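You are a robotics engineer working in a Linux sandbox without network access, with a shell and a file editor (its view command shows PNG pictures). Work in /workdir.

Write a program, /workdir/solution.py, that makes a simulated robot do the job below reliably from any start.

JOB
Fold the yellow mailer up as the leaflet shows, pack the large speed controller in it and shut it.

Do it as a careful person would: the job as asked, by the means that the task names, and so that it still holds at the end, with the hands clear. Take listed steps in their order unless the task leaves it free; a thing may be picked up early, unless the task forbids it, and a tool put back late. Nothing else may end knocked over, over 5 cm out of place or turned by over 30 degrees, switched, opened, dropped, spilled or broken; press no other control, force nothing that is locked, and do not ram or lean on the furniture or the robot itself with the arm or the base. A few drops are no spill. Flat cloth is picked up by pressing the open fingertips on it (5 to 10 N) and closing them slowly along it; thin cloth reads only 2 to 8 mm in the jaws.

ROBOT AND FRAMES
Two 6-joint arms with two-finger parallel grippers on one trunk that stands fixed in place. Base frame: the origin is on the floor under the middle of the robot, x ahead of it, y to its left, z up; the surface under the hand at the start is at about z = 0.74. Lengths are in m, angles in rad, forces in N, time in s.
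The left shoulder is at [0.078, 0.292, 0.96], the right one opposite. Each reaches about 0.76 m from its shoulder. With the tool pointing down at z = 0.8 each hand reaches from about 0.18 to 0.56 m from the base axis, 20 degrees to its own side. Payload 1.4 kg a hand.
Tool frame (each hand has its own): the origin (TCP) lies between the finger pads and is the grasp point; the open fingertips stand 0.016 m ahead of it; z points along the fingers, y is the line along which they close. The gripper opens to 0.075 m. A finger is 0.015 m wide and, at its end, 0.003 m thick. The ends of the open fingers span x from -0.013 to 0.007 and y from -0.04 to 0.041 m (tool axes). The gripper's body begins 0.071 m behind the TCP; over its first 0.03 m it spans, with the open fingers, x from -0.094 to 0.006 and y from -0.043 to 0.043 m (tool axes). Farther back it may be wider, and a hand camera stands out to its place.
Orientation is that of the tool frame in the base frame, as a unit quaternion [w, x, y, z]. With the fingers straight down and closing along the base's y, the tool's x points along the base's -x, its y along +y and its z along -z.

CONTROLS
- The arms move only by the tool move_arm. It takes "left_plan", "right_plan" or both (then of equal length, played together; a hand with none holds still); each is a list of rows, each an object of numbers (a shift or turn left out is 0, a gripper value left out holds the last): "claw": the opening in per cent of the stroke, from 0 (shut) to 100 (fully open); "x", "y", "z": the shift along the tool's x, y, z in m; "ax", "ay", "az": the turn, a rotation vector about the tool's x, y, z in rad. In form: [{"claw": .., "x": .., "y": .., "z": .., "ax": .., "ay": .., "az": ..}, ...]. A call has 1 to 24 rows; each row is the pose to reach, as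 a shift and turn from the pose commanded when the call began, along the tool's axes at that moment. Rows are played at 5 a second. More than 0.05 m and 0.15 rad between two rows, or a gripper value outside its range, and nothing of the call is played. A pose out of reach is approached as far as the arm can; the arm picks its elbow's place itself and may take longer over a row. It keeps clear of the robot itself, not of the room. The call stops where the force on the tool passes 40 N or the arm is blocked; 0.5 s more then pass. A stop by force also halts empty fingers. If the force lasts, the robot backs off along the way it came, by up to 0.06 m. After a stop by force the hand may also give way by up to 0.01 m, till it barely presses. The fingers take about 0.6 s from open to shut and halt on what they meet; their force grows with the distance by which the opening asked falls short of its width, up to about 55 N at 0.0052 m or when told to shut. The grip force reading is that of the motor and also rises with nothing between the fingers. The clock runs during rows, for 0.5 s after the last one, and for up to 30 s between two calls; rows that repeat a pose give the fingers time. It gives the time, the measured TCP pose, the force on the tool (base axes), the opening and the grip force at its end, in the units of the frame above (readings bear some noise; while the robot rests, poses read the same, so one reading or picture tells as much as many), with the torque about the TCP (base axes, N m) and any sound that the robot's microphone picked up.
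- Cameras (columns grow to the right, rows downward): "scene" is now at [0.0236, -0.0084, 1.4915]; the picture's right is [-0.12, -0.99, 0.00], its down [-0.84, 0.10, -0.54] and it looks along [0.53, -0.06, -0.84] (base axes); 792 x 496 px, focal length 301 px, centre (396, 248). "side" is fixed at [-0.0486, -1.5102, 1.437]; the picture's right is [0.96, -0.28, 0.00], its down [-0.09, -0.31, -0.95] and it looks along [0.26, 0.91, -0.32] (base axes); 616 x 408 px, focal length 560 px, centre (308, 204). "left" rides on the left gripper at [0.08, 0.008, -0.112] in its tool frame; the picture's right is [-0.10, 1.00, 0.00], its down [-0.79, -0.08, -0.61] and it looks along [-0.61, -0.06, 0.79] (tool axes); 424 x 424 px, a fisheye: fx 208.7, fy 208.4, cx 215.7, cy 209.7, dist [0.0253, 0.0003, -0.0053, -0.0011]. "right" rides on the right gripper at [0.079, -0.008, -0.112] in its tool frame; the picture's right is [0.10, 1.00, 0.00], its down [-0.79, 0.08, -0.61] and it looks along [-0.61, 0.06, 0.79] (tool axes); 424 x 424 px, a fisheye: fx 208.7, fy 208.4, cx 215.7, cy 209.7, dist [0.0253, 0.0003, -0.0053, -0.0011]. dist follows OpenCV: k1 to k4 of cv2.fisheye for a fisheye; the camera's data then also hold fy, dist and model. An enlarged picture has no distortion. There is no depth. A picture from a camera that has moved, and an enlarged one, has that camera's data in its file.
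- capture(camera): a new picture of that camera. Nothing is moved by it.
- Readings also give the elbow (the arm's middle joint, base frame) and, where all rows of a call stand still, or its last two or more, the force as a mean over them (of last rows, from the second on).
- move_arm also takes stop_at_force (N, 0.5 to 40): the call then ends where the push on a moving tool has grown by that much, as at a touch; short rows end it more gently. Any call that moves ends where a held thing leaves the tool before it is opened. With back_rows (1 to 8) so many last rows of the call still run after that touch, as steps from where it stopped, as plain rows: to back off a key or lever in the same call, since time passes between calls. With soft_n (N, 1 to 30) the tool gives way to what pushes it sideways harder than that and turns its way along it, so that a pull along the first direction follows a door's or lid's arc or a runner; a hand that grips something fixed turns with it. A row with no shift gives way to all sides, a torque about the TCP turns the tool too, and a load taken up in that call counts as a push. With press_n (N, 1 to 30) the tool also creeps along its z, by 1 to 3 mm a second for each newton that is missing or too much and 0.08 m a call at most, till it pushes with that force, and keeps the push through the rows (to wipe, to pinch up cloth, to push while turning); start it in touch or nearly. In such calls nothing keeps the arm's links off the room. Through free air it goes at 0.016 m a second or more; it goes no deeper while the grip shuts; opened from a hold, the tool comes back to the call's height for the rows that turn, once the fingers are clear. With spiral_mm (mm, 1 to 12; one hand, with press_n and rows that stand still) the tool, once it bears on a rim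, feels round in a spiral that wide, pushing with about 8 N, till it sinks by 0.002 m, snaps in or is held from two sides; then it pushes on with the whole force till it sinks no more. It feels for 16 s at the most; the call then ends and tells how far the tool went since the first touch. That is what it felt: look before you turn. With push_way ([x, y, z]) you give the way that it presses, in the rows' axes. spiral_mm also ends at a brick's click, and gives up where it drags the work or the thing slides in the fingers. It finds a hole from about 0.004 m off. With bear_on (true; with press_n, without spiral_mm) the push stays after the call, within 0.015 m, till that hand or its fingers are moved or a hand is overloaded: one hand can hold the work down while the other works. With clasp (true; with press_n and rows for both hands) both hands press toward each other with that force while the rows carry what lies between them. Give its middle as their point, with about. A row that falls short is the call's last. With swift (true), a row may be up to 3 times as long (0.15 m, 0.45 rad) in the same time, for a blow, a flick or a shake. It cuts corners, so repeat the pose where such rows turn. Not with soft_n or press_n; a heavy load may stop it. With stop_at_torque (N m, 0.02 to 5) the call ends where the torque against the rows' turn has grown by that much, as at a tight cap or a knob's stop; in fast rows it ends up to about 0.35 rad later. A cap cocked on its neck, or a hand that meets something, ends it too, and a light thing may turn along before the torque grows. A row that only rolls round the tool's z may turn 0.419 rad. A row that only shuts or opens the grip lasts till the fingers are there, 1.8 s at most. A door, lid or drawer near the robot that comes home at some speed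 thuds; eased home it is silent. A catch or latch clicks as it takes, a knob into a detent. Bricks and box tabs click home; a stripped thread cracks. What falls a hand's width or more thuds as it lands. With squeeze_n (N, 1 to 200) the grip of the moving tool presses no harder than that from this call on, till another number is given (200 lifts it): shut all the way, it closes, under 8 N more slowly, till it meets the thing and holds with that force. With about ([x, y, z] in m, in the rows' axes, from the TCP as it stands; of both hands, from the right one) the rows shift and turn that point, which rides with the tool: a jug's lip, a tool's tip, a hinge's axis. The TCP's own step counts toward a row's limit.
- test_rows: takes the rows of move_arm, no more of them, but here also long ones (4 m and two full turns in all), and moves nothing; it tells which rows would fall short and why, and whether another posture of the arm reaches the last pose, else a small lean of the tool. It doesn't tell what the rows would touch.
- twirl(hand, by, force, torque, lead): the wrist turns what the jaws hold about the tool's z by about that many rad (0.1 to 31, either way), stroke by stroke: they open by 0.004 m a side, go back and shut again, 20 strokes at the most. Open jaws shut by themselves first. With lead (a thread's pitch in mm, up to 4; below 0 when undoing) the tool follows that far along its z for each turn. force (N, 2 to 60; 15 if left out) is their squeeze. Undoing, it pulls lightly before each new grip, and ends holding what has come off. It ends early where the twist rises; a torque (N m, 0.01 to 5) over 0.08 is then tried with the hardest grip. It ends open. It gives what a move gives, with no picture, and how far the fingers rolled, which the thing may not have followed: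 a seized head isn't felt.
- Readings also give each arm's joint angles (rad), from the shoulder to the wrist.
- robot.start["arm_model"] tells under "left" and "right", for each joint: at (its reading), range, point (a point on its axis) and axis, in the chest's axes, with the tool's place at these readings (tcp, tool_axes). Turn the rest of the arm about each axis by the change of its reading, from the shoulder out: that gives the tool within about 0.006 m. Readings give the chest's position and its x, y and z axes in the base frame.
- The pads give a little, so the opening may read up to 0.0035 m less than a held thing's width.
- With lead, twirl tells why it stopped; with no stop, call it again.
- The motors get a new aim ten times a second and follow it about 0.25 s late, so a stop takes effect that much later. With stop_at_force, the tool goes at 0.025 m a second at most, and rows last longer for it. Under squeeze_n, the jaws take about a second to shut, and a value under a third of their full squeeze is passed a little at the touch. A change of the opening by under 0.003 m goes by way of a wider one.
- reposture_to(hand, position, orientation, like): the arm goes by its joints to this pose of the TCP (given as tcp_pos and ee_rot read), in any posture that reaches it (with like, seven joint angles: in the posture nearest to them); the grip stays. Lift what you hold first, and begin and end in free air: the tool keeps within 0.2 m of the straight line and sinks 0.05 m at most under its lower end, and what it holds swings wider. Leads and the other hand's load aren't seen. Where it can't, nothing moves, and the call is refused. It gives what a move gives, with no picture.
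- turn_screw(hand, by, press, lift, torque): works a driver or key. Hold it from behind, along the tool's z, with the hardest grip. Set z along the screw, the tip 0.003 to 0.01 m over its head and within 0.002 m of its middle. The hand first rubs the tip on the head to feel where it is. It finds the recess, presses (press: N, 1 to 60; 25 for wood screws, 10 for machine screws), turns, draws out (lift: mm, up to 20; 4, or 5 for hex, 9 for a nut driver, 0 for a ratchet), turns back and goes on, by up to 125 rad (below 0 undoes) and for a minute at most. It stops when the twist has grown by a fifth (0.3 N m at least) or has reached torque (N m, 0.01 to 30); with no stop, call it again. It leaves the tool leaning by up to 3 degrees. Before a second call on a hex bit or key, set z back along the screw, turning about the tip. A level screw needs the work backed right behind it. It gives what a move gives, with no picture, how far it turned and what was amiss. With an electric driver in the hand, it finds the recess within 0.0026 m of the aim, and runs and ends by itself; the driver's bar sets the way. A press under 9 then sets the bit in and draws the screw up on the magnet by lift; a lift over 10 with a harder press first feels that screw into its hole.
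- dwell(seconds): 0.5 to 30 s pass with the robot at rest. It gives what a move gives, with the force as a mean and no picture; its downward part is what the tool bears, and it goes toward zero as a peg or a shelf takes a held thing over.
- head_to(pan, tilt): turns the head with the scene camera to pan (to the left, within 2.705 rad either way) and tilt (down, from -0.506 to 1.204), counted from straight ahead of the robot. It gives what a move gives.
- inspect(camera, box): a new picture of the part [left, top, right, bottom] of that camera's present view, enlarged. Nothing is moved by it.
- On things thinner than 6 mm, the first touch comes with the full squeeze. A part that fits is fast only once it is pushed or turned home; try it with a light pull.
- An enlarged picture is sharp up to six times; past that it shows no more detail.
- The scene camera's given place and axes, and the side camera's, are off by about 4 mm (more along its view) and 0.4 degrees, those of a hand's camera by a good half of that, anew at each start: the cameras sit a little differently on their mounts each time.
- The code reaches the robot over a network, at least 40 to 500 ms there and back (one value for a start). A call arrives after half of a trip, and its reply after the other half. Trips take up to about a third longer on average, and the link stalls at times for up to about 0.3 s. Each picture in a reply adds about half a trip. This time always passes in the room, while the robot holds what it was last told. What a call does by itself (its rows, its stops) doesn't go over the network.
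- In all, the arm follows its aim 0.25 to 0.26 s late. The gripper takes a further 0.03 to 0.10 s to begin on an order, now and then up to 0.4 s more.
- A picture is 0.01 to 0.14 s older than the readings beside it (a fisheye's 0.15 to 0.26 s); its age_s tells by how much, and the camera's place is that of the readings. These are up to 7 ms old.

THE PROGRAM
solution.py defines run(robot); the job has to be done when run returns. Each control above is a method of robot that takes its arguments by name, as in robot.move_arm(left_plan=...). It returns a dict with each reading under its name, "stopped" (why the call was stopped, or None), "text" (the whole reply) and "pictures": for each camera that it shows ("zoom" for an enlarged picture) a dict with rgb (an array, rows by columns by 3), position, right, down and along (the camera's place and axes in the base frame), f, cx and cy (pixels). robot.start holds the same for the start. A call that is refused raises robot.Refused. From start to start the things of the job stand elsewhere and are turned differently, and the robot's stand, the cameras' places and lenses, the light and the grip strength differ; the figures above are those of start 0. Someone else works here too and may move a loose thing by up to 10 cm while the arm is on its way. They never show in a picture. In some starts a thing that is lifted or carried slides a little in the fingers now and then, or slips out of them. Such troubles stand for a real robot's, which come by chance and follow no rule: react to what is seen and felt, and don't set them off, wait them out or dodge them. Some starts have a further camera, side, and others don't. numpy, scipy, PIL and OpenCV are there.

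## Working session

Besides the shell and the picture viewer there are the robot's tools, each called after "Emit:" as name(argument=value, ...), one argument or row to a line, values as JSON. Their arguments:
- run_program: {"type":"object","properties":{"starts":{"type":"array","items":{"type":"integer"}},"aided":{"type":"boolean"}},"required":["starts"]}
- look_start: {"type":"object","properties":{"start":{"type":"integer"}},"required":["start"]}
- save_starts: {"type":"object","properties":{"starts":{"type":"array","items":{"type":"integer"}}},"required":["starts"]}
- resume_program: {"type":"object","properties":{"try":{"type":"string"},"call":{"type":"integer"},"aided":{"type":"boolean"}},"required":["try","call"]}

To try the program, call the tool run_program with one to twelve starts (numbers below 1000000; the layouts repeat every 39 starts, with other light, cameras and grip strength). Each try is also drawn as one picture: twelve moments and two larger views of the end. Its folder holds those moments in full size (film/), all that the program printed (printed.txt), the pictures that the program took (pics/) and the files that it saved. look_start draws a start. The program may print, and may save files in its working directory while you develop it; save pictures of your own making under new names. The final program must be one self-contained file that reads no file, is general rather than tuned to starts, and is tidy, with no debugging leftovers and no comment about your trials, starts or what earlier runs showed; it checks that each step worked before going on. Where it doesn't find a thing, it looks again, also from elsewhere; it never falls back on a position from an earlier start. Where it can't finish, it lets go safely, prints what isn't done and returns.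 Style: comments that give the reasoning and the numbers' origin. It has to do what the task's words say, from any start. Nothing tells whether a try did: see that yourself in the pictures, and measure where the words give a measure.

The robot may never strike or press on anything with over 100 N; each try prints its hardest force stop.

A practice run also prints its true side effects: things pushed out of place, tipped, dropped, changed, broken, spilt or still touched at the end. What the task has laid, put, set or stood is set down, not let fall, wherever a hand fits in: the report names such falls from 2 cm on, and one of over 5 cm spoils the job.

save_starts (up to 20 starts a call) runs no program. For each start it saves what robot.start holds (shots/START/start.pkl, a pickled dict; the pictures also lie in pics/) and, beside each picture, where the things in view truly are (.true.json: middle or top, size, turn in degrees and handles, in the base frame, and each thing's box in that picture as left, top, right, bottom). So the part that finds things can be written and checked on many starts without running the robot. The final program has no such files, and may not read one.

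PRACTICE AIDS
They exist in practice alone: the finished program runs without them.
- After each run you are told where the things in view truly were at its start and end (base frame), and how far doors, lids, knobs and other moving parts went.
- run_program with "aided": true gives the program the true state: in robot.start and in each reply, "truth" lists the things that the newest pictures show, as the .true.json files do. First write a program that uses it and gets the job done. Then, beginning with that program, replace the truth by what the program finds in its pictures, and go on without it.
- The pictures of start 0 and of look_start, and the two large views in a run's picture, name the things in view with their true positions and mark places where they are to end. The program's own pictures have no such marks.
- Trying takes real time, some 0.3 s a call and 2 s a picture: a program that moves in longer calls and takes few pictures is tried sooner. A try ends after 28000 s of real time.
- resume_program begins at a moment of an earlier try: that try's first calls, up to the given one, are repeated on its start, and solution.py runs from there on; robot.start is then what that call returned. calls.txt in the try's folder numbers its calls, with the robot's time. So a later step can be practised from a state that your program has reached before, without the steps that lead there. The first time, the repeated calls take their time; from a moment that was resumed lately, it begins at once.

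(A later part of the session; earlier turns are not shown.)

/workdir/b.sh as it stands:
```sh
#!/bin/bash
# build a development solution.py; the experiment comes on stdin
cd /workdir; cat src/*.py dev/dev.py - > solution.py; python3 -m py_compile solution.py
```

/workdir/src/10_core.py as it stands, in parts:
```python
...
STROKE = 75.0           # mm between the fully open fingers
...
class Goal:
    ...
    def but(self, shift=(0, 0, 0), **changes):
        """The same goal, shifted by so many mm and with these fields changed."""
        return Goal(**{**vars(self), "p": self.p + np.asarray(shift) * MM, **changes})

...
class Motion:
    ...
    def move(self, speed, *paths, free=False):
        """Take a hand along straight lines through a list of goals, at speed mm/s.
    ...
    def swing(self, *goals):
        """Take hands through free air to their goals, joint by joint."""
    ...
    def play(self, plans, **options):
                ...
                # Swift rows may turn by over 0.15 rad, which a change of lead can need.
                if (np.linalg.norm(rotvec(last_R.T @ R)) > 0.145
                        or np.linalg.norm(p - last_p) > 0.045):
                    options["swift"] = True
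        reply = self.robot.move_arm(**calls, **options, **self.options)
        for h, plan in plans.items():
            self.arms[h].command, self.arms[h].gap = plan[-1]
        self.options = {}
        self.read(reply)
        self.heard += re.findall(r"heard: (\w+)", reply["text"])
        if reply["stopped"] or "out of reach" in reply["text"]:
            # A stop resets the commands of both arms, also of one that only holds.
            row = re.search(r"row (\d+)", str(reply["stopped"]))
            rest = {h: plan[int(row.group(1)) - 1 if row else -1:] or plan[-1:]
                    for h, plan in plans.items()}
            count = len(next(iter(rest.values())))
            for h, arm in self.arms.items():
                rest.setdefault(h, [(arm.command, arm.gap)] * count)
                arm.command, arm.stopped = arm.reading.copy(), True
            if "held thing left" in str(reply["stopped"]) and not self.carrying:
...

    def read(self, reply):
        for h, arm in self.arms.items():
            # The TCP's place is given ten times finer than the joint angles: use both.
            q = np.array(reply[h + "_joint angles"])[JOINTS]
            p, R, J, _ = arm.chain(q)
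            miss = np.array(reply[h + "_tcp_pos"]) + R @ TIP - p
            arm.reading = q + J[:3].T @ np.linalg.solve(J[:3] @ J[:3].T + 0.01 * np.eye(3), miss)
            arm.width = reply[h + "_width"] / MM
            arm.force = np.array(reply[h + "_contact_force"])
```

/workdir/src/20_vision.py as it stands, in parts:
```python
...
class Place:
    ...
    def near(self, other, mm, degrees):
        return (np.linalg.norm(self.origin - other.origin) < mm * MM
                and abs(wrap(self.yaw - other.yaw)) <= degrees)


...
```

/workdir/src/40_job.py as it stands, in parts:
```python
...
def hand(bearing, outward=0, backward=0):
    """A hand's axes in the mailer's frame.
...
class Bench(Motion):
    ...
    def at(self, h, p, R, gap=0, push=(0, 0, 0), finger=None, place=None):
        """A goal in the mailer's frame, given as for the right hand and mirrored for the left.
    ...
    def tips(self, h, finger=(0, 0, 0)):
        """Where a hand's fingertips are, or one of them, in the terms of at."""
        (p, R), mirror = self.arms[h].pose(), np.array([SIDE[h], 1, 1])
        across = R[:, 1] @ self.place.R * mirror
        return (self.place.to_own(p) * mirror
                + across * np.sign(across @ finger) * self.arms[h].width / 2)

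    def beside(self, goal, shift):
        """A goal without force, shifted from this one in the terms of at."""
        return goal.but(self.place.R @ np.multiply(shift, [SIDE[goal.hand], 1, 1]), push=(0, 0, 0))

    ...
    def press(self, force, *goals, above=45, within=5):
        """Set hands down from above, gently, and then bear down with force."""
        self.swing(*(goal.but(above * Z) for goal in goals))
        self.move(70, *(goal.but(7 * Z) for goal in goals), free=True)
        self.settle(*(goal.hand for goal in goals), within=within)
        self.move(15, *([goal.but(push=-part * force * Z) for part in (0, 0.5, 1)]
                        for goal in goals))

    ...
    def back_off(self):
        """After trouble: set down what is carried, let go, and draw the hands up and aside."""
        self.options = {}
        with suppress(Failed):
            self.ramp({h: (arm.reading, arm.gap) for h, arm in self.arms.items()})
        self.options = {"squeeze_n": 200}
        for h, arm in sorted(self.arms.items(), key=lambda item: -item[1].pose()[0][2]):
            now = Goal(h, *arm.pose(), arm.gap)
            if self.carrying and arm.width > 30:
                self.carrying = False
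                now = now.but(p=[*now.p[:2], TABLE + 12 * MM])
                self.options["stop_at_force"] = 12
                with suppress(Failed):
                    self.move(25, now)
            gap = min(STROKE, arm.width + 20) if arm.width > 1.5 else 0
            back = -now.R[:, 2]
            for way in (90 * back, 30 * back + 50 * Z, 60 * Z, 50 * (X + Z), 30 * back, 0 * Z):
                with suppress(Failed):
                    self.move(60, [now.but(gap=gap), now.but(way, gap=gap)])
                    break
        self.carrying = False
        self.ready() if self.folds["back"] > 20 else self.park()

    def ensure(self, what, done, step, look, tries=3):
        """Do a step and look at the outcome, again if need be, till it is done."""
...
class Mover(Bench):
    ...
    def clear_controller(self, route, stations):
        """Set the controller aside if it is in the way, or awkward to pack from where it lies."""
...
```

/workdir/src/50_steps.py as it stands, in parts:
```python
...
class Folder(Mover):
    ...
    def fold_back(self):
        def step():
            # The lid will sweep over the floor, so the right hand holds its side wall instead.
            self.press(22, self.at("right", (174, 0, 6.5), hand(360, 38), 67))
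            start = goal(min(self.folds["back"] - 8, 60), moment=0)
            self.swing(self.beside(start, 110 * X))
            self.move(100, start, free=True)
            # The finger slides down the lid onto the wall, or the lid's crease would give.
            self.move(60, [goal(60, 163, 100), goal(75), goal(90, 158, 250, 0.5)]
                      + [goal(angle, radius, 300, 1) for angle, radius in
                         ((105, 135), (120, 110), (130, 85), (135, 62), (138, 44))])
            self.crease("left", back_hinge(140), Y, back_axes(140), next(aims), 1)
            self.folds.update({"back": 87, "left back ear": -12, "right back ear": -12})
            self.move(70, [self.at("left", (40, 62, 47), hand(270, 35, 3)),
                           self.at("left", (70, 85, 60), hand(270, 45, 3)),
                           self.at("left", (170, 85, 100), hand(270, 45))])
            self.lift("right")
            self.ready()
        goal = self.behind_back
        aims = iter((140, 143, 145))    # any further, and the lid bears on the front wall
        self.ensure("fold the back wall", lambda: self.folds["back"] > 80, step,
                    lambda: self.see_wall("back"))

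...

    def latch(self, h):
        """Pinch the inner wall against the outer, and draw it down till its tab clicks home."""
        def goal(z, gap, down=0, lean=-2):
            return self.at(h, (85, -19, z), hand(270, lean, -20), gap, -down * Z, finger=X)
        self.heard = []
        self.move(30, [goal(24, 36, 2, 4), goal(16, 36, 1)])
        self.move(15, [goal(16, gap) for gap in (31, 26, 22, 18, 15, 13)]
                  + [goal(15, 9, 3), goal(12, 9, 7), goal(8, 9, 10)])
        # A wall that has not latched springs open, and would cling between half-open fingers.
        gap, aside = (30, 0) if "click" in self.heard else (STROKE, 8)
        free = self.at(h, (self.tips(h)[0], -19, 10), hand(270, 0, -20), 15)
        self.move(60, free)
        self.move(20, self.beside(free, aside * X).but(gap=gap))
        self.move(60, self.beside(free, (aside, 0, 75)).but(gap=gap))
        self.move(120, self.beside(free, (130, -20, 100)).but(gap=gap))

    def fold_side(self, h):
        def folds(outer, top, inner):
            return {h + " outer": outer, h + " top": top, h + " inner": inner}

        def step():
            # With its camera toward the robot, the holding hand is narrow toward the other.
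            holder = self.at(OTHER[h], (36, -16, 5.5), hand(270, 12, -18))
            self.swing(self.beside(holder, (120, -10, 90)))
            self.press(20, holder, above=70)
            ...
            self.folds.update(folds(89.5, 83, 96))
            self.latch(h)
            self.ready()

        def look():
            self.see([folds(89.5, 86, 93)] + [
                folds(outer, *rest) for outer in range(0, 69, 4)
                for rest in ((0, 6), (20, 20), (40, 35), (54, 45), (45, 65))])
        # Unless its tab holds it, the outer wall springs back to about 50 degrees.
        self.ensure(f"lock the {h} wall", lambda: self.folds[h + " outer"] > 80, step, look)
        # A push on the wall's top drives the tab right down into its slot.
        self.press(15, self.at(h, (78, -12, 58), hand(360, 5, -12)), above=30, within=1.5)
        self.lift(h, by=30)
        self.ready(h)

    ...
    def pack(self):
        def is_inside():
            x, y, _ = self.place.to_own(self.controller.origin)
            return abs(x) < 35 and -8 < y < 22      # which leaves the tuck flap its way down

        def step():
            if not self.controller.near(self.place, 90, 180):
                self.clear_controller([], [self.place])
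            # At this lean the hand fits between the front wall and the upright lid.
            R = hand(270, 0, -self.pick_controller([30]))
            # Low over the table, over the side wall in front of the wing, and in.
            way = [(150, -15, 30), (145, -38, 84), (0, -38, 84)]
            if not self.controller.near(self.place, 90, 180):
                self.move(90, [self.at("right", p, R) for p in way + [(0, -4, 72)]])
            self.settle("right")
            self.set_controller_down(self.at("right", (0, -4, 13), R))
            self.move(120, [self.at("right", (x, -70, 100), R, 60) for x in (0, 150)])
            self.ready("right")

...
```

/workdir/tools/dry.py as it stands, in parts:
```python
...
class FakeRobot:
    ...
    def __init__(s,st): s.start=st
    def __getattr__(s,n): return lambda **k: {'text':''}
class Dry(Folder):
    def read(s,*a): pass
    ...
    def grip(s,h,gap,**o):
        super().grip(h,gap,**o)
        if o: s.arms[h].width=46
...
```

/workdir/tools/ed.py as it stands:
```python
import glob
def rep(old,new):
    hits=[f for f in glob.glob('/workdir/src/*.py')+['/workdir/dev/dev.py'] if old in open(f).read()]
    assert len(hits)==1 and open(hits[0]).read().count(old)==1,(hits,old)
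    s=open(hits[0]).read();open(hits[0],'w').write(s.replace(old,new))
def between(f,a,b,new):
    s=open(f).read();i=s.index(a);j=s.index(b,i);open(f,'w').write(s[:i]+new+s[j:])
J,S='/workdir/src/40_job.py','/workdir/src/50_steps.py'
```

```bash
cd /workdir && cp -r src old/src_097 && grep -h "fell short\|0.052" runs/097_start8/log.txt | cut -c1-250; PYTHONPATH=tools python3 - <<'E'
from ed import *
between(S,'    def latch(self, h):','    def fold_side(self, h):','''    def latch(self, h):
        """Pinch the inner wall toward the outer till its tab clicks into the floor's slot."""
        def goal(z, gap, down=0, lean=-2):
            return self.at(h, (85, -19, z), hand(270, lean, -20), gap, -down * Z, finger=X)
        self.move(30, [goal(24, 36, 2, 4), goal(16, 36, 1)])
        self.move(15, [goal(16, gap) for gap in (31, 26, 22, 18, 14)])
        # Together they are 8.3 mm thick.  The creases' spring drives the tab in as it passes
        # over the slot; failing that, the fingers work it to and fro and draw it down.
        for z, gap, down in ((15, 9, 1), (15, 5.5, 2), (12, 9, 6), (10, 5.5, 9)):
            if "click" not in self.heard:
                self.move(15, goal(z, 10, down).but(gap=self.arms[h].gap))
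                self.grip(h, gap)
        # A wall that has not latched springs open, and would cling between half-open fingers.
        gap, aside = (30, 0) if "click" in self.heard else (STROKE, 8)
        free = self.at(h, self.tips(h), hand(270, 0, -20), 15)
        self.arms[h].goal = free
        self.move(20, self.beside(free, aside * X).but(gap=gap))
        self.move(60, self.beside(free, (aside, 0, 72)).but(gap=gap))
        self.move(120, self.beside(free, (130, -20, 95)).but(gap=gap))

''')
rep('''        # Unless its tab holds it, the outer wall springs back to about 50 degrees.
        self.ensure(f"lock the {h} wall", lambda: self.folds[h + " outer"] > 80, step, look)
''','''
        def is_locked():
            # Unless its tab holds it, the outer wall sooner or later springs back to 50 degrees.
            return "click" in self.heard and self.folds[h + " outer"] > 80
        self.heard = []
        self.ensure(f"lock the {h} wall", is_locked, step, look, 4)
''')
rep('''            return abs(x) < 35 and -8 < y < 22      # which leaves the tuck flap its way down
''','''            return abs(x) < 35 and -8 < y < 45      # which leaves wings and flap their way down
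''')
rep('''            if not self.controller.near(self.place, 90, 180):
                self.clear_controller([], [self.place])
''','''            if self.controller.near(self.place, 90, 180):
                self.swing(self.at("right", (0, -70, 100), hand(270, 0, -30), 60))
            else:
                self.clear_controller([], [self.place])
''')
rep('''            gap = min(STROKE, arm.width + 20) if arm.width > 1.5 else 0
''','''            gap = min(STROKE, arm.width + 45) if arm.width > 1.5 else 0
''')
rep('''        self.read(reply)
        self.heard += re.findall(r"heard: (\\w+)", reply["text"])
''','''        self.read(reply)
''')
rep('''    def read(self, reply):
        for h, arm in self.arms.items():
''','''    def read(self, reply):
        self.heard += re.findall(r"heard: (\\w+)", reply["text"])
        for h, arm in self.arms.items():
''')
E
grep -n "short" runs/097_start8/log.txt | cut -c1-300; grep -h "heard" runs/09*/log.txt | sed 's/.*heard/heard/' | sort | uniq -c | sort -rn | head
```

```text
  !! 457 ["right hand out of reach, approached as far as the arm can: row 1 (row 1: the arm can't take that pose from this posture; short by 0.0 m and 0.052 rad)"]
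  TROUBLE ['step', 'set_controller_down', 'grip'] Failed('a hand fell short')
74:  !! 457 ["right hand out of reach, approached as far as the arm can: row 1 (row 1: the arm can't take that pose from this posture; short by 0.0 m and 0.052 rad)"]
75:  TROUBLE ['step', 'set_controller_down', 'grip'] Failed('a hand fell short')
     25 heard: click']
      4 heard: click', 'stopped in row 13 (right hand): the held thin']
      1 heard: click', 'stopped in row 13 (left hand): the held thing']
      1 heard: click', 'stopped in row 10 (right hand): the held thin']
```

```bash
cd /workdir && PYTHONPATH=tools python3 - <<'E'
from ed import *
rep('''        if reply["stopped"] or "out of reach" in reply["text"]:
''','''        # Near a joint's limit the robot may lean the tool by 3 degrees, which does no harm.
        leant = re.search(r"short by 0\\.0(0[0-3])? m and 0\\.0([0-5]\\d?)? rad", reply["text"])
        for h in plans if leant else ():
            self.arms[h].stopped = True
        if reply["stopped"] or "out of reach" in reply["text"] and not leant:
''')
rep('''self.press(22, self.at("right", (174, 0, 6.5), hand(360, 38), 67))''','''self.press(25, self.at("right", (174, 0, 6.5), hand(360, 38), 67))''')
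rep('''lambda: self.folds["back"] > 80, step,''','''lambda: self.folds["back"] > 82, step,''')
E
grep -h "see t" runs/097_*/log.txt | grep -c . ; for d in runs/097_*; do awk '/>> fold the back/{f=1} f&&/see t/{print; f=0}' $d/log.txt | grep -o " B=[0-9]*" | tr '\n' ' '; done; echo; ./b.sh < /tmp/full.py; cat /tmp/full.py; timeout 280 python3 tools/dry.py 0 8 3 2>&1 | tail -5 | cut -c1-200
```

```text
295
 B=80  B=87  B=87  B=86  B=88  B=68  B=91  B=90  B=87  B=87  B=87  B=87  B=92 
TRUST=False
def experiment(j): j.do_job()
0 0.32,0.07 0.35,0.07 ctl(0.57,-0.08) s s s s s FAIL could not lock the right wall: it did not stay so ['do_job1990', 'fold_side1760']; 8 0.31,0.07 0.35,0.07 ctl(0.58,-0.23) s s s s s s s FAIL could n
lim:park1082 1 [(1, 3)]
```

```bash
cd /workdir && grep -n "text" tools/dry.py | cut -c1-200; sed -i "s/'text':''/'text':'heard: click'/; s/text=''/text='heard: click'/" tools/dry.py; timeout 280 python3 tools/dry.py 0 8 3 2>&1 | tail -5 | cut -c1-200
```

```text
8:    def __getattr__(s,n): return lambda **k: {'text':''}
0 0.32,0.07 0.35,0.07 ctl(0.57,-0.08) s s s s s FAIL could not lock the right wall: it did not stay so ['do_job1990', 'fold_side1760']; 8 0.31,0.07 0.35,0.07 ctl(0.58,-0.23) s s s s s s s FAIL could n
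lim:park1082 1 [(1, 3)]
```

Emit:
run_program(
  starts=[80,82,84,88,89,91,92,93,95,96,97,98],
  aided=true,
)

```text
start 80: the program ran to its end; ended at 1201 s after 518 calls; force stops 0; side effects: none; picture: runs/098_start80/film.png
truly, at the start (base frame, m): yellow mailer middle [0.232, 0.086, 0.741], turned -88.0 degrees; large speed controller middle [0.405, -0.169, 0.758], turned 152.0 degrees; yellow mailer inside top [0.236, 0.086, 0.743], turned -88.0 degrees; orange plug middle [0.267, -0.481, 0.746], turned 180.0 degrees; blue plug middle [0.322, -0.481, 0.746], turned 180.0 degrees; red plug middle [0.212, -0.479, 0.746], turned 180.0 degrees; orange lead middle [0.27, -0.365, 0.743]; blue lead middle [0.325, -0.365, 0.743]; red lead middle [0.215, -0.365, 0.743]; yellow mailer left back ear middle [0.305, 0.191, 0.741], turned to 0.0 degrees (shut 90.0, open 0.0); yellow mailer back wall middle [0.31, 0.089, 0.741], turned to -0.0 degrees (shut 90.0, open 0.0); yellow mailer left outer wall middle [0.228, 0.196, 0.741], turned to -0.0 degrees (shut 90.0, open 0.0); yellow mailer left lid wing middle [0.384, 0.183, 0.741], turned to 0.0 degrees (shut 90.0, open 0.0); yellow mailer lid middle [0.386, 0.092, 0.741], turned to -0.0 degrees (shut 90.0, open 0.0); yellow mailer left wall top middle [0.227, 0.226, 0.741], turned to -0.0 degrees (shut 90.0, open 0.0); yellow mailer left inner wall middle [0.226, 0.255, 0.741], turned to -0.0 degrees (shut 90.0, open 0.0)
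truly, at the end (base frame, m): yellow mailer middle [0.395, 0.063, 0.741], turned -85.0 degrees; large speed controller middle [0.398, 0.06, 0.761], turned -175.0 degrees; yellow mailer inside top [0.399, 0.063, 0.743], turned -85.0 degrees; orange lead middle [0.27, -0.365, 0.743]; blue lead middle [0.325, -0.365, 0.743]; red lead middle [0.215, -0.365, 0.743]; orange plug middle [0.267, -0.481, 0.746], turned 180.0 degrees; blue plug middle [0.322, -0.481, 0.746], turned 180.0 degrees; red plug middle [0.212, -0.479, 0.746], turned 180.0 degrees; orange plug middle [0.267, -0.249, 0.746], turned 0.0 degrees; blue plug middle [0.322, -0.249, 0.746], turned 0.0 degrees; red plug middle [0.212, -0.251, 0.746], turned 0.0 degrees; yellow mailer left wall top middle [0.388, 0.143, 0.795], turned to 85.1 degrees (shut 90.0, open 0.0); yellow mailer left front ear middle [0.358, 0.14, 0.767], turned to 89.4 degrees (shut 90.0, open 0.0); yellow mailer left outer wall middle [0.388, 0.146, 0.768], turned to 89.5 degrees (shut 90.0, open 0.0); yellow mailer left inner wall middle [0.388, 0.139, 0.769], turned to 94.1 degrees (shut 90.0, open 0.0)
truly, parts that move: yellow mailer left back ear turns from 90 (shut) to 0 (open) degrees: 0 at the start, -44.6 to 160 on the way, 89.4 at the end; yellow mailer back wall turns from 90 (shut) to 0 (open) degrees: -0 at the start, -0 to 152.8 on the way, 91.4 at the end; yellow mailer left outer wall turns from 90 (shut) to 0 (open) degrees: -0 at the start, -1.3 to 90.5 on the way, 89.5 at the end; yellow mailer left lid wing turns from 90 (shut) to 0 (open) degrees: 0 at the start, 0 to 165.7 on the way, 93.4 at the end; yellow mailer lid turns from 90 (shut) to 0 (open) degrees: -0 at the start, -5.8 to 91.3 on the way, 91.2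 at the end; yellow mailer left wall top turns from 90 (shut) to 0 (open) degrees: -0 at the start, -2.9 to 99 on the way, 85.1 at the end; yellow mailer left inner wall turns from 90 (shut) to 0 (open) degrees: -0 at the start, -0 to 110.5 on the way, 94.1 at the end; yellow mailer tuck flap turns from 90 (shut) to 0 (open) degrees: -0 at the start, -2.4 to 114.8 on the way, 88.3 at the end

start 82: the program ran to its end; ended at 1205 s after 524 calls; force stops 0; side effects: none; picture: runs/098_start82/film.png
truly, at the start (base frame, m): yellow mailer middle [0.276, -0.072, 0.741], turned -86.0 degrees; large speed controller middle [0.52, -0.165, 0.758], turned 128.0 degrees; yellow mailer inside top [0.28, -0.071, 0.743], turned -86.0 degrees; yellow mailer left outer wall middle [0.268, 0.038, 0.741], turned to -0.0 degrees (shut 90.0, open 0.0); yellow mailer left wall top middle [0.266, 0.068, 0.741], turned to -0.0 degrees (shut 90.0, open 0.0); yellow mailer left inner wall middle [0.264, 0.097, 0.741], turned to -0.0 degrees (shut 90.0, open 0.0); yellow mailer left front ear middle [0.192, 0.025, 0.741], turned to -0.0 degrees (shut 90.0, open 0.0); yellow mailer right inner wall middle [0.287, -0.24, 0.741], turned to 0.0 degrees (shut 90.0, open 0.0); yellow mailer left back ear middle [0.345, 0.036, 0.741], turned to 0.0 degrees (shut 90.0, open 0.0); yellow mailer right back ear middle [0.359, -0.168, 0.741], turned to 0.0 degrees (shut 90.0, open 0.0); yellow mailer right wall top middle [0.285, -0.211, 0.741], turned to -0.0 degrees (shut 90.0, open 0.0); yellow mailer right outer wall middle [0.283, -0.181, 0.741], turned to -0.0 degrees (shut 90.0, open 0.0); yellow mailer right lid wing middle [0.437, -0.152, 0.741], turned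 to 0.0 degrees (shut 90.0, open 0.0); blue plug middle [0.372, -0.399, 0.746], turned 0.0 degrees; orange plug middle [0.317, -0.399, 0.746], turned 0.0 degrees; yellow mailer front wall middle [0.198, -0.077, 0.741], turned to 0.0 degrees (shut 90.0, open 0.0)
truly, at the end (base frame, m): yellow mailer middle [0.394, 0.077, 0.741], turned -86.0 degrees; large speed controller middle [0.399, 0.076, 0.761], turned -176.0 degrees; yellow mailer inside top [0.398, 0.077, 0.743], turned -86.0 degrees; red plug middle [0.262, -0.401, 0.746], turned 0.0 degrees; orange plug middle [0.317, -0.399, 0.746], turned 0.0 degrees; blue plug middle [0.372, -0.399, 0.746], turned 0.0 degrees; red lead middle [0.265, -0.515, 0.743]; orange lead middle [0.32, -0.515, 0.743]; blue lead middle [0.375, -0.515, 0.743]; yellow mailer left wall top middle [0.389, 0.157, 0.795], turned to 85.4 degrees (shut 90.0, open 0.0); yellow mailer left front ear middle [0.357, 0.155, 0.768], turned to 89.4 degrees (shut 90.0, open 0.0); yellow mailer left outer wall middle [0.388, 0.16, 0.768], turned to 89.5 degrees (shut 90.0, open 0.0); yellow mailer left inner wall middle [0.389, 0.153, 0.769], turned to 93.8 degrees (shut 90.0, open 0.0); yellow mailer left lid wing middle [0.39, 0.147, 0.773], turned to 93.6 degrees (shut 90.0, open 0.0); yellow mailer left back ear middle [0.417, 0.159, 0.766], turned to 89.4 degrees (shut 90.0, open 0.0); red plug middle [0.262, -0.629, 0.746], turned 180.0 degrees
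truly, parts that move: yellow mailer left outer wall turns from 90 (shut) to 0 (open) degrees: -0 at the start, -1 to 90.5 on the way, 89.5 at the end; yellow mailer left wall top turns from 90 (shut) to 0 (open) degrees: -0 at the start, -2.8 to 98.1 on the way, 85.4 at the end; yellow mailer left inner wall turns from 90 (shut) to 0 (open) degrees: -0 at the start, -0 to 108.2 on the way, 93.8 at the end; yellow mailer left front ear turns from 90 (shut) to 0 (open) degrees: -0 at the start, -27.9 to 149.9 on the way, 89.4 at the end; yellow mailer right inner wall turns from 90 (shut) to 0 (open) degrees: 0 at the start, 0 to 112 on the way, 94.4 at the end; yellow mailer left back ear turns from 90 (shut) to 0 (open) degrees: 0 at the start, -23.6 to 154.2 on the way, 89.4 at the end; yellow mailer right back ear turns from 90 (shut) to 0 (open) degrees: 0 at the start, -23.6 to 154.5 on the way, 89.4 at the end; yellow mailer right wall top turns from 90 (shut) to 0 (open) degrees: -0 at the start, -3 to 98.1 on the way, 84.8 at the end

start 84: the program ran to its end; ended at 1405 s after 597 calls; force stops 1, the hardest at 40 N; side effects: none; picture: runs/098_start84/film.png
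truly, at the start (base frame, m): yellow mailer middle [0.28, 0.083, 0.741], turned -111.0 degrees; large speed controller middle [0.305, -0.219, 0.758], turned -178.0 degrees; yellow mailer inside top [0.283, 0.082, 0.743], turned -111.0 degrees; yellow mailer left outer wall middle [0.319, 0.186, 0.741], turned to -0.0 degrees (shut 90.0, open 0.0); yellow mailer left wall top middle [0.329, 0.214, 0.741], turned to -0.0 degrees (shut 90.0, open 0.0); yellow mailer left back ear middle [0.388, 0.151, 0.741], turned to 0.0 degrees (shut 90.0, open 0.0); yellow mailer left inner wall middle [0.34, 0.241, 0.741], turned to -0.0 degrees (shut 90.0, open 0.0); yellow mailer left front ear middle [0.245, 0.206, 0.741], turned to -0.0 degrees (shut 90.0, open 0.0); yellow mailer left lid wing middle [0.457, 0.113, 0.741], turned to 0.0 degrees (shut 90.0, open 0.0); yellow mailer back wall middle [0.353, 0.055, 0.741], turned to -0.0 degrees (shut 90.0, open 0.0); yellow mailer front wall middle [0.207, 0.111, 0.741], turned to 0.0 degrees (shut 90.0, open 0.0); yellow mailer lid middle [0.424, 0.028, 0.741], turned to -0.0 degrees (shut 90.0, open 0.0); yellow mailer right back ear middle [0.315, -0.04, 0.741], turned to 0.0 degrees (shut 90.0, open 0.0); yellow mailer right inner wall middle [0.22, -0.075, 0.741], turned to -0.0 degrees (shut 90.0, open 0.0); yellow mailer right wall top middle [0.23, -0.048, 0.741], turned to -0.0 degrees (shut 90.0, open 0.0); yellow mailer right lid wing middle [0.392, -0.057, 0.741], turned to 0.0 degrees (shut 90.0, open 0.0)
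truly, at the end (base frame, m): yellow mailer middle [0.382, 0.051, 0.741], turned -82.0 degrees; large speed controller middle [0.386, 0.05, 0.761], turned -172.0 degrees; yellow mailer inside top [0.386, 0.051, 0.743], turned -82.0 degrees; orange plug middle [0.267, -0.348, 0.746], turned 0.0 degrees; blue plug middle [0.322, -0.348, 0.746], turned 0.0 degrees; red plug middle [0.212, -0.351, 0.746], turned 0.0 degrees; orange lead middle [0.27, -0.465, 0.743]; blue lead middle [0.325, -0.465, 0.743]; red lead middle [0.215, -0.465, 0.743]; orange plug middle [0.267, -0.581, 0.746], turned -180.0 degrees; blue plug middle [0.322, -0.581, 0.746], turned -180.0 degrees; red plug middle [0.212, -0.579, 0.746], turned -180.0 degrees; yellow mailer left wall top middle [0.371, 0.13, 0.795], turned to 85.2 degrees (shut 90.0, open 0.0); yellow mailer left front ear middle [0.34, 0.126, 0.768], turned to 89.4 degrees (shut 90.0, open 0.0); yellow mailer left outer wall middle [0.37, 0.134, 0.768], turned to 89.5 degrees (shut 90.0, open 0.0); yellow mailer left inner wall middle [0.371, 0.127, 0.769], turned to 93.9 degrees (shut 90.0, open 0.0)
truly, parts that move: yellow mailer left outer wall turns from 90 (shut) to 0 (open) degrees: -0 at the start, -1.5 to 90.4 on the way, 89.5 at the end; yellow mailer left wall top turns from 90 (shut) to 0 (open) degrees: -0 at the start, -3.2 to 99.1 on the way, 85.2 at the end; yellow mailer left back ear turns from 90 (shut) to 0 (open) degrees: 0 at the start, -19 to 153.9 on the way, 89.4 at the end; yellow mailer left inner wall turns from 90 (shut) to 0 (open) degrees: -0 at the start, -0.1 to 110.6 on the way, 93.9 at the end; yellow mailer left front ear turns from 90 (shut) to 0 (open) degrees: -0 at the start, -27.9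 to 151.8 on the way, 89.4 at the end; yellow mailer left lid wing turns from 90 (shut) to 0 (open) degrees: 0 at the start, 0 to 164.6 on the way, 94 at the end; yellow mailer back wall turns from 90 (shut) to 0 (open) degrees: -0 at the start, -0 to 144.7 on the way, 91.2 at the end; yellow mailer front wall turns from 90 (shut) to 0 (open) degrees: 0 at the start, 0 to 146.8 on the way, 86.5 at the end

start 88: the program ran to its end; ended at 1539 s after 604 calls; force stops 0; side effects: none; picture: runs/098_start88/film.png
truly, at the start (base frame, m): yellow mailer middle [0.318, 0.156, 0.741], turned -25.0 degrees; large speed controller middle [0.307, -0.169, 0.758], turned -153.0 degrees; yellow mailer inside top [0.32, 0.159, 0.743], turned -25.0 degrees; yellow mailer left back ear middle [0.258, 0.268, 0.741], turned to 0.0 degrees (shut 90.0, open 0.0); yellow mailer left lid wing middle [0.302, 0.335, 0.741], turned to 0.0 degrees (shut 90.0, open 0.0); yellow mailer back wall middle [0.352, 0.226, 0.741], turned to -0.0 degrees (shut 90.0, open 0.0); yellow mailer lid middle [0.384, 0.296, 0.741], turned to -0.0 degrees (shut 90.0, open 0.0); yellow mailer left outer wall middle [0.219, 0.202, 0.741], turned to -0.0 degrees (shut 90.0, open 0.0); yellow mailer front wall middle [0.286, 0.085, 0.741], turned to 0.0 degrees (shut 90.0, open 0.0); yellow mailer left wall top middle [0.192, 0.215, 0.741], turned to -0.0 degrees (shut 90.0, open 0.0); yellow mailer right front ear middle [0.379, 0.043, 0.741], turned to -0.0 degrees (shut 90.0, open 0.0); yellow mailer left inner wall middle [0.166, 0.227, 0.741], turned to -0.0 degrees (shut 90.0, open 0.0); yellow mailer tuck flap middle [0.415, 0.361, 0.741], turned to -0.0 degrees (shut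 90.0, open 0.0); yellow mailer left front ear middle [0.193, 0.13, 0.741], turned to -0.0 degrees (shut 90.0, open 0.0); yellow mailer right back ear middle [0.444, 0.182, 0.741], turned to 0.0 degrees (shut 90.0, open 0.0); yellow mailer right lid wing middle [0.467, 0.258, 0.741], turned to 0.0 degrees (shut 90.0, open 0.0)
truly, at the end (base frame, m): yellow mailer middle [0.389, 0.054, 0.741], turned -81.0 degrees; large speed controller middle [0.397, 0.055, 0.761], turned -170.0 degrees; yellow mailer inside top [0.393, 0.055, 0.743], turned -81.0 degrees; orange lead middle [0.27, -0.365, 0.743]; blue lead middle [0.325, -0.365, 0.743]; red lead middle [0.215, -0.365, 0.743]; orange plug middle [0.267, -0.481, 0.746], turned -180.0 degrees; blue plug middle [0.322, -0.481, 0.746], turned -180.0 degrees; red plug middle [0.212, -0.479, 0.746], turned -180.0 degrees; orange plug middle [0.267, -0.248, 0.746], turned 0.0 degrees; blue plug middle [0.322, -0.248, 0.746], turned 0.0 degrees; red plug middle [0.212, -0.251, 0.746], turned 0.0 degrees; yellow mailer left wall top middle [0.377, 0.133, 0.795], turned to 85.3 degrees (shut 90.0, open 0.0); yellow mailer left front ear middle [0.348, 0.128, 0.767], turned to 89.4 degrees (shut 90.0, open 0.0); yellow mailer left outer wall middle [0.376, 0.136, 0.768], turned to 89.5 degrees (shut 90.0, open 0.0); yellow mailer left inner wall middle [0.377, 0.129, 0.769], turned to 93.9 degrees (shut 90.0, open 0.0)
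truly, parts that move: yellow mailer left back ear turns from 90 (shut) to 0 (open) degrees: 0 at the start, -23.9 to 156.1 on the way, 89.4 at the end; yellow mailer left lid wing turns from 90 (shut) to 0 (open) degrees: 0 at the start, 0 to 166.8 on the way, 94.1 at the end; yellow mailer back wall turns from 90 (shut) to 0 (open) degrees: -0 at the start, -0 to 146.6 on the way, 91.4 at the end; yellow mailer lid turns from 90 (shut) to 0 (open) degrees: -0 at the start, -3.4 to 91.2 on the way, 91.2 at the end; yellow mailer left outer wall turns from 90 (shut) to 0 (open) degrees: -0 at the start, -1.7 to 90.5 on the way, 89.5 at the end; yellow mailer front wall turns from 90 (shut) to 0 (open) degrees: 0 at the start, 0 to 147 on the way, 89 at the end; yellow mailer left wall top turns from 90 (shut) to 0 (open) degrees: -0 at the start, -3.4 to 98.9 on the way, 85.3 at the end; yellow mailer right front ear turns from 90 (shut) to 0 (open) degrees: -0 at the start, -28.3 to 150.6 on the way, 89.4 at the end

start 89: the program ran to its end; ended at 1323 s after 561 calls; force stops 0; side effects: none; picture: runs/098_start89/film.png
truly, at the start (base frame, m): yellow mailer middle [0.359, -0.026, 0.741], turned -150.0 degrees; large speed controller middle [0.419, -0.333, 0.758], turned -144.0 degrees; yellow mailer inside top [0.361, -0.029, 0.743], turned -150.0 degrees; red lead middle [0.215, -0.515, 0.743]; orange lead middle [0.27, -0.515, 0.743]; red plug middle [0.212, -0.629, 0.746], turned 180.0 degrees; red plug middle [0.212, -0.401, 0.746], turned 0.0 degrees; blue lead middle [0.325, -0.515, 0.743]; orange plug middle [0.267, -0.631, 0.746], turned 180.0 degrees; orange plug middle [0.267, -0.399, 0.746], turned 0.0 degrees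; yellow mailer front wall middle [0.321, 0.041, 0.741], turned to 0.0 degrees (shut 90.0, open 0.0); yellow mailer right front ear middle [0.233, -0.011, 0.741], turned to -0.0 degrees (shut 90.0, open 0.0); blue plug middle [0.322, -0.631, 0.746], turned 180.0 degrees; blue plug middle [0.322, -0.399, 0.746], turned 0.0 degrees; yellow mailer left front ear middle [0.41, 0.092, 0.741], turned to -0.0 degrees (shut 90.0, open 0.0); yellow mailer right outer wall middle [0.264, -0.081, 0.741], turned to -0.0 degrees (shut 90.0, open 0.0)
truly, at the end (base frame, m): yellow mailer middle [0.392, 0.055, 0.741], turned -80.0 degrees; large speed controller middle [0.399, 0.052, 0.761], turned -169.0 degrees; yellow mailer inside top [0.396, 0.056, 0.743], turned -80.0 degrees; orange plug middle [0.267, -0.399, 0.746], turned 0.0 degrees; blue plug middle [0.322, -0.399, 0.746], turned 0.0 degrees; red plug middle [0.212, -0.401, 0.746], turned 0.0 degrees; orange lead middle [0.27, -0.515, 0.743]; blue lead middle [0.325, -0.515, 0.743]; red lead middle [0.215, -0.515, 0.743]; yellow mailer left wall top middle [0.378, 0.134, 0.795], turned to 85.5 degrees (shut 90.0, open 0.0); yellow mailer left front ear middle [0.347, 0.129, 0.768], turned to 89.4 degrees (shut 90.0, open 0.0); yellow mailer left outer wall middle [0.377, 0.137, 0.768], turned to 89.5 degrees (shut 90.0, open 0.0); orange plug middle [0.267, -0.631, 0.746], turned 180.0 degrees; yellow mailer left inner wall middle [0.379, 0.13, 0.769], turned to 93.7 degrees (shut 90.0, open 0.0); yellow mailer left lid wing middle [0.38, 0.125, 0.773], turned to 94.4 degrees (shut 90.0, open 0.0); blue plug middle [0.322, -0.631, 0.746], turned 180.0 degrees
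truly, parts that move: yellow mailer front wall turns from 90 (shut) to 0 (open) degrees: 0 at the start, 0 to 146.1 on the way, 85.9 at the end; yellow mailer right front ear turns from 90 (shut) to 0 (open) degrees: -0 at the start, -27.3 to 149.3 on the way, 89.4 at the end; yellow mailer left front ear turns from 90 (shut) to 0 (open) degrees: -0 at the start, -27.3 to 151.5 on the way, 89.4 at the end; yellow mailer right outer wall turns from 90 (shut) to 0 (open) degrees: -0 at the start, -1.4 to 90.5 on the way, 89.5 at the end; yellow mailer right lid wing turns from 90 (shut) to 0 (open) degrees: 0 at the start, 0 to 163.8 on the way, 93.3 at the end; yellow mailer right back ear turns from 90 (shut) to 0 (open) degrees: 0 at the start, -25.2 to 155.6 on the way, 89.4 at the end; yellow mailer tuck flap turns from 90 (shut) to 0 (open) degrees: -0 at the start, -4.8 to 117.9 on the way, 88.3 at the end; yellow mailer lid turns from 90 (shut) to 0 (open) degrees: -0 at the start, -3.9 to 91.2 on the way, 91.1 at the end

start 91: the program ran to its end; ended at 555 s after 259 calls; force stops 0; side effects: none; picture: runs/098_start91/film.png
truly, at the start (base frame, m): yellow mailer middle [0.304, -0.039, 0.741], turned -52.0 degrees; large speed controller middle [0.328, -0.232, 0.758], turned 101.0 degrees; yellow mailer inside top [0.307, -0.037, 0.743], turned -52.0 degrees; yellow mailer left outer wall middle [0.236, 0.047, 0.741], turned to -0.0 degrees (shut 90.0, open 0.0); yellow mailer left back ear middle [0.301, 0.089, 0.741], turned to 0.0 degrees (shut 90.0, open 0.0); yellow mailer left wall top middle [0.217, 0.071, 0.741], turned to -0.0 degrees (shut 90.0, open 0.0); yellow mailer right front ear middle [0.308, -0.167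, 0.741], turned to -0.0 degrees (shut 90.0, open 0.0); yellow mailer left inner wall middle [0.199, 0.093, 0.741], turned to -0.0 degrees (shut 90.0, open 0.0); yellow mailer back wall middle [0.365, 0.009, 0.741], turned to -0.0 degrees (shut 90.0, open 0.0); yellow mailer left front ear middle [0.181, -0.007, 0.741], turned to -0.0 degrees (shut 90.0, open 0.0); yellow mailer right inner wall middle [0.409, -0.171, 0.741], turned to -0.0 degrees (shut 90.0, open 0.0); yellow mailer right wall top middle [0.391, -0.149, 0.741], turned to -0.0 degrees (shut 90.0, open 0.0); yellow mailer left lid wing middle [0.369, 0.129, 0.741], turned to 0.0 degrees (shut 90.0, open 0.0); yellow mailer right outer wall middle [0.373, -0.125, 0.741], turned to -0.0 degrees (shut 90.0, open 0.0); yellow mailer front wall middle [0.243, -0.087, 0.741], turned to 0.0 degrees (shut 90.0, open 0.0); yellow mailer lid middle [0.425, 0.057, 0.741], turned to -0.0 degrees (shut 90.0, open 0.0)
truly, at the end (base frame, m): yellow mailer middle [0.385, 0.068, 0.742], turned -89.0 degrees; large speed controller middle [0.566, -0.267, 0.758], turned 99.0 degrees; yellow mailer inside top [0.389, 0.068, 0.743], turned -89.0 degrees; blue lead middle [0.325, -0.515, 0.743]; orange lead middle [0.27, -0.515, 0.743]; blue plug middle [0.322, -0.399, 0.746], turned 0.0 degrees; orange plug middle [0.267, -0.399, 0.746], turned 0.0 degrees; red lead middle [0.215, -0.515, 0.743]; red plug middle [0.212, -0.401, 0.746], turned 0.0 degrees; blue plug middle [0.322, -0.631, 0.746], turned 180.0 degrees; orange plug middle [0.267, -0.631, 0.746], turned 180.0 degrees; red plug middle [0.212, -0.629, 0.746], turned 180.0 degrees; yellow mailer left inner wall middle [0.381, 0.237, 0.744], turned to 5.9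 degrees (shut 90.0, open 0.0); yellow mailer left lid wing middle [0.451, 0.161, 0.844], turned to 0.1 degrees (shut 90.0, open 0.0); yellow mailer left wall top middle [0.382, 0.208, 0.742], turned to -1.3 degrees (shut 90.0, open 0.0); yellow mailer left front ear middle [0.325, 0.168, 0.766], turned to -12.0 degrees (shut 90.0, open 0.0)
truly, parts that move: yellow mailer left outer wall turns from 90 (shut) to 0 (open) degrees: -0 at the start, -1.2 to 1.1 on the way, 0.2 at the end; yellow mailer left back ear turns from 90 (shut) to 0 (open) degrees: 0 at the start, -19.3 to 0.6 on the way, -7.1 at the end; yellow mailer left wall top turns from 90 (shut) to 0 (open) degrees: -0 at the start, -3 to 8.4 on the way, -1.3 at the end; yellow mailer right front ear turns from 90 (shut) to 0 (open) degrees: -0 at the start, -27.5 to 0.1 on the way, -12 at the end; yellow mailer left inner wall turns from 90 (shut) to 0 (open) degrees: -0 at the start, -0 to 26.8 on the way, 5.9 at the end; yellow mailer back wall turns from 90 (shut) to 0 (open) degrees: -0 at the start, -0 to 144.7 on the way, 80.8 at the end; yellow mailer left front ear turns from 90 (shut) to 0 (open) degrees: -0 at the start, -27.5 to 1.4 on the way, -12 at the end; yellow mailer right inner wall turns from 90 (shut) to 0 (open) degrees: -0 at the start, -0 to 23.8 on the way, 4.9 at the end

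start 92: the program ran to its end; ended at 1308 s after 558 calls; force stops 0; side effects: none; picture: runs/098_start92/film.png
truly, at the start (base frame, m): yellow mailer middle [0.474, 0.024, 0.741], turned -15.0 degrees; large speed controller middle [0.47, -0.179, 0.758], turned 76.0 degrees; yellow mailer inside top [0.475, 0.028, 0.743], turned -15.0 degrees; yellow mailer left inner wall middle [0.311, 0.068, 0.741], turned to -0.0 degrees (shut 90.0, open 0.0); yellow mailer left wall top middle [0.339, 0.06, 0.741], turned to -0.0 degrees (shut 90.0, open 0.0); yellow mailer left outer wall middle [0.367, 0.052, 0.741], turned to -0.0 degrees (shut 90.0, open 0.0); yellow mailer left back ear middle [0.395, 0.124, 0.741], turned to 0.0 degrees (shut 90.0, open 0.0); yellow mailer left front ear middle [0.355, -0.024, 0.741], turned to -0.0 degrees (shut 90.0, open 0.0); yellow mailer left lid wing middle [0.426, 0.198, 0.741], turned to 0.0 degrees (shut 90.0, open 0.0); yellow mailer back wall middle [0.494, 0.1, 0.741], turned to -0.0 degrees (shut 90.0, open 0.0); red plug middle [0.312, -0.351, 0.746], turned 0.0 degrees; orange plug middle [0.367, -0.349, 0.746], turned 0.0 degrees; yellow mailer front wall middle [0.454, -0.051, 0.741], turned to 0.0 degrees (shut 90.0, open 0.0); blue plug middle [0.422, -0.349, 0.746], turned 0.0 degrees; yellow mailer lid middle [0.514, 0.173, 0.741], turned to -0.0 degrees (shut 90.0, open 0.0); yellow mailer tuck flap middle [0.532, 0.243, 0.741], turned to -0.0 degrees (shut 90.0, open 0.0)
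truly, at the end (base frame, m): yellow mailer middle [0.403, 0.062, 0.741], turned -81.0 degrees; large speed controller middle [0.412, 0.058, 0.761], turned 7.0 degrees; yellow mailer inside top [0.406, 0.063, 0.743], turned -81.0 degrees; red plug middle [0.312, -0.351, 0.746], turned 0.0 degrees; orange plug middle [0.367, -0.349, 0.746], turned 0.0 degrees; red lead middle [0.315, -0.465, 0.743]; orange lead middle [0.37, -0.465, 0.743]; blue plug middle [0.422, -0.349, 0.746], turned 0.0 degrees; blue lead middle [0.425, -0.465, 0.743]; red plug middle [0.312, -0.579, 0.746], turned 180.0 degrees; orange plug middle [0.367, -0.581, 0.746], turned 180.0 degrees; yellow mailer left wall top middle [0.39, 0.141, 0.795], turned to 85.6 degrees (shut 90.0, open 0.0); yellow mailer left front ear middle [0.361, 0.137, 0.767], turned to 89.4 degrees (shut 90.0, open 0.0); yellow mailer left outer wall middle [0.39, 0.145, 0.768], turned to 89.5 degrees (shut 90.0, open 0.0); blue plug middle [0.422, -0.581, 0.746], turned 180.0 degrees; yellow mailer left inner wall middle [0.391, 0.138, 0.769], turned to 93.6 degrees (shut 90.0, open 0.0)
truly, parts that move: yellow mailer left inner wall turns from 90 (shut) to 0 (open) degrees: -0 at the start, -0 to 110.1 on the way, 93.6 at the end; yellow mailer left wall top turns from 90 (shut) to 0 (open) degrees: -0 at the start, -3.1 to 99 on the way, 85.6 at the end; yellow mailer left outer wall turns from 90 (shut) to 0 (open) degrees: -0 at the start, -1.5 to 90.5 on the way, 89.5 at the end; yellow mailer left back ear turns from 90 (shut) to 0 (open) degrees: 0 at the start, -23.4 to 153.4 on the way, 89.4 at the end; yellow mailer left front ear turns from 90 (shut) to 0 (open) degrees: -0 at the start, -28.8 to 152.7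 on the way, 89.4 at the end; yellow mailer left lid wing turns from 90 (shut) to 0 (open) degrees: 0 at the start, 0 to 165.3 on the way, 94.2 at the end; yellow mailer back wall turns from 90 (shut) to 0 (open) degrees: -0 at the start, -0 to 146.4 on the way, 91.4 at the end; yellow mailer front wall turns from 90 (shut) to 0 (open) degrees: 0 at the start, 0 to 147.1 on the way, 88.9 at the end

start 93: the program ran to its end; ended at 1148 s after 502 calls; force stops 1, the hardest at 40 N; side effects: none; picture: runs/098_start93/film.png
truly, at the start (base frame, m): yellow mailer middle [0.321, 0.086, 0.741], turned -85.0 degrees; large speed controller middle [0.522, -0.055, 0.758], turned 83.0 degrees; yellow mailer inside top [0.325, 0.086, 0.743], turned -85.0 degrees; yellow mailer left wall top middle [0.308, 0.225, 0.741], turned to -0.0 degrees (shut 90.0, open 0.0); blue plug middle [0.372, -0.531, 0.746], turned 180.0 degrees; yellow mailer left inner wall middle [0.306, 0.254, 0.741], turned to -0.0 degrees (shut 90.0, open 0.0); yellow mailer left outer wall middle [0.311, 0.195, 0.741], turned to -0.0 degrees (shut 90.0, open 0.0); orange plug middle [0.317, -0.531, 0.746], turned 180.0 degrees; yellow mailer left back ear middle [0.388, 0.195, 0.741], turned to 0.0 degrees (shut 90.0, open 0.0); blue lead middle [0.375, -0.415, 0.743]; orange lead middle [0.32, -0.415, 0.743]; red plug middle [0.262, -0.529, 0.746], turned 180.0 degrees; yellow mailer left front ear middle [0.235, 0.181, 0.741], turned to -0.0 degrees (shut 90.0, open 0.0); red lead middle [0.265, -0.415, 0.743]; yellow mailer left lid wing middle [0.467, 0.191, 0.741], turned to 0.0 degrees (shut 90.0, open 0.0); yellow mailer back wall middle [0.399, 0.093, 0.741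], turned to -0.0 degrees (shut 90.0, open 0.0)
truly, at the end (base frame, m): yellow mailer middle [0.41, 0.071, 0.741], turned -80.0 degrees; large speed controller middle [0.42, 0.071, 0.761], turned 9.0 degrees; yellow mailer inside top [0.414, 0.072, 0.743], turned -80.0 degrees; red lead middle [0.265, -0.415, 0.743]; orange lead middle [0.32, -0.415, 0.743]; red plug middle [0.262, -0.301, 0.746], turned 0.0 degrees; orange plug middle [0.317, -0.299, 0.746], turned 0.0 degrees; blue lead middle [0.375, -0.415, 0.743]; blue plug middle [0.372, -0.299, 0.746], turned 0.0 degrees; red plug middle [0.262, -0.529, 0.746], turned 180.0 degrees; orange plug middle [0.317, -0.531, 0.746], turned 180.0 degrees; blue plug middle [0.372, -0.531, 0.746], turned 180.0 degrees; yellow mailer left wall top middle [0.396, 0.15, 0.795], turned to 84.7 degrees (shut 90.0, open 0.0); yellow mailer left front ear middle [0.365, 0.144, 0.768], turned to 89.4 degrees (shut 90.0, open 0.0); yellow mailer left outer wall middle [0.395, 0.153, 0.768], turned to 89.5 degrees (shut 90.0, open 0.0); yellow mailer left inner wall middle [0.397, 0.146, 0.769], turned to 94.5 degrees (shut 90.0, open 0.0)
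truly, parts that move: yellow mailer left wall top turns from 90 (shut) to 0 (open) degrees: -0 at the start, -2.7 to 99 on the way, 84.7 at the end; yellow mailer left inner wall turns from 90 (shut) to 0 (open) degrees: -0 at the start, -0 to 111.3 on the way, 94.5 at the end; yellow mailer left outer wall turns from 90 (shut) to 0 (open) degrees: -0 at the start, -1.1 to 90.5 on the way, 89.5 at the end; yellow mailer left back ear turns from 90 (shut) to 0 (open) degrees: 0 at the start, -41.2 to 152.9 on the way, 89.4 at the end; yellow mailer left front ear turns from 90 (shut) to 0 (open) degrees: -0 at the start, -28.6 to 153.4 on the way, 89.4 at the end; yellow mailer left lid wing turns from 90 (shut) to 0 (open) degrees: 0 at the start, 0 to 164.3 on the way, 92.3 at the end; yellow mailer back wall turns from 90 (shut) to 0 (open) degrees: -0 at the start, -0 to 151.9 on the way, 91.2 at the end; yellow mailer lid turns from 90 (shut) to 0 (open) degrees: -0 at the start, -4.4 to 91.5 on the way, 91.3 at the end

start 95: the program ran to its end; ended at 813 s after 408 calls; force stops 0; side effects: none; picture: runs/098_start95/film.png
truly, at the start (base frame, m): yellow mailer middle [0.384, 0.1, 0.741], turned -49.0 degrees; large speed controller middle [0.225, -0.045, 0.758], turned -85.0 degrees; yellow mailer inside top [0.387, 0.103, 0.743], turned -49.0 degrees; yellow mailer left back ear middle [0.374, 0.228, 0.741], turned to 0.0 degrees (shut 90.0, open 0.0); yellow mailer left lid wing middle [0.441, 0.271, 0.741], turned to 0.0 degrees (shut 90.0, open 0.0); yellow mailer left inner wall middle [0.273, 0.228, 0.741], turned to -0.0 degrees (shut 90.0, open 0.0); yellow mailer left wall top middle [0.292, 0.206, 0.741], turned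 to -0.0 degrees (shut 90.0, open 0.0); yellow mailer left outer wall middle [0.311, 0.183, 0.741], turned to -0.0 degrees (shut 90.0, open 0.0); yellow mailer back wall middle [0.443, 0.152, 0.741], turned to -0.0 degrees (shut 90.0, open 0.0); yellow mailer lid middle [0.5, 0.202, 0.741], turned to -0.0 degrees (shut 90.0, open 0.0); yellow mailer front wall middle [0.325, 0.049, 0.741], turned to 0.0 degrees (shut 90.0, open 0.0); yellow mailer right front ear middle [0.393, -0.027, 0.741], turned to -0.0 degrees (shut 90.0, open 0.0); yellow mailer left front ear middle [0.259, 0.127, 0.741], turned to -0.0 degrees (shut 90.0, open 0.0); yellow mailer tuck flap middle [0.555, 0.249, 0.741], turned to -0.0 degrees (shut 90.0, open 0.0); yellow mailer right outer wall middle [0.456, 0.017, 0.741], turned to -0.0 degrees (shut 90.0, open 0.0); yellow mailer right lid wing middle [0.561, 0.133, 0.741], turned to 0.0 degrees (shut 90.0, open 0.0)
truly, at the end (base frame, m): yellow mailer middle [0.384, 0.1, 0.741], turned -49.0 degrees; large speed controller middle [0.225, -0.045, 0.758], turned -85.0 degrees; yellow mailer inside top [0.387, 0.103, 0.743], turned -49.0 degrees; orange plug middle [0.267, -0.348, 0.746], turned 0.0 degrees; blue plug middle [0.322, -0.348, 0.746], turned 0.0 degrees; red plug middle [0.212, -0.351, 0.746], turned 0.0 degrees; orange lead middle [0.27, -0.465, 0.743]; blue lead middle [0.325, -0.465, 0.743]; red lead middle [0.215, -0.465, 0.743]; yellow mailer left inner wall middle [0.273, 0.228, 0.741], turned to -0.0 degrees (shut 90.0, open 0.0); yellow mailer left wall top middle [0.292, 0.206, 0.741], turned to -0.0 degrees (shut 90.0, open 0.0); yellow mailer left back ear middle [0.374, 0.228, 0.741], turned to 0.0 degrees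 (shut 90.0, open 0.0); yellow mailer left lid wing middle [0.441, 0.271, 0.741], turned to 0.0 degrees (shut 90.0, open 0.0); orange plug middle [0.267, -0.581, 0.746], turned -180.0 degrees; blue plug middle [0.322, -0.581, 0.746], turned -180.0 degrees; yellow mailer left outer wall middle [0.311, 0.183, 0.741], turned to -0.0 degrees (shut 90.0, open 0.0)
truly, parts that move: yellow mailer left back ear turns from 90 (shut) to 0 (open) degrees: 0 at the start, 0 to 0 on the way, 0 at the end; yellow mailer left lid wing turns from 90 (shut) to 0 (open) degrees: 0 at the start, 0 to 0 on the way, 0 at the end; yellow mailer left inner wall turns from 90 (shut) to 0 (open) degrees: -0 at the start, -0 to -0 on the way, -0 at the end; yellow mailer left wall top turns from 90 (shut) to 0 (open) degrees: -0 at the start, -0 to -0 on the way, -0 at the end; yellow mailer left outer wall turns from 90 (shut) to 0 (open) degrees: -0 at the start, -0 to -0 on the way, -0 at the end; yellow mailer back wall turns from 90 (shut) to 0 (open) degrees: -0 at the start, -0 to -0 on the way, -0 at the end; yellow mailer lid turns from 90 (shut) to 0 (open) degrees: -0 at the start, -0 to -0 on the way, -0 at the end; yellow mailer front wall turns from 90 (shut) to 0 (open) degrees: 0 at the start, 0 to 0 on the way, 0 at the end

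start 96: the program ran to its end; ended at 1375 s after 601 calls; force stops 0; side effects: none; picture: runs/098_start96/film.png
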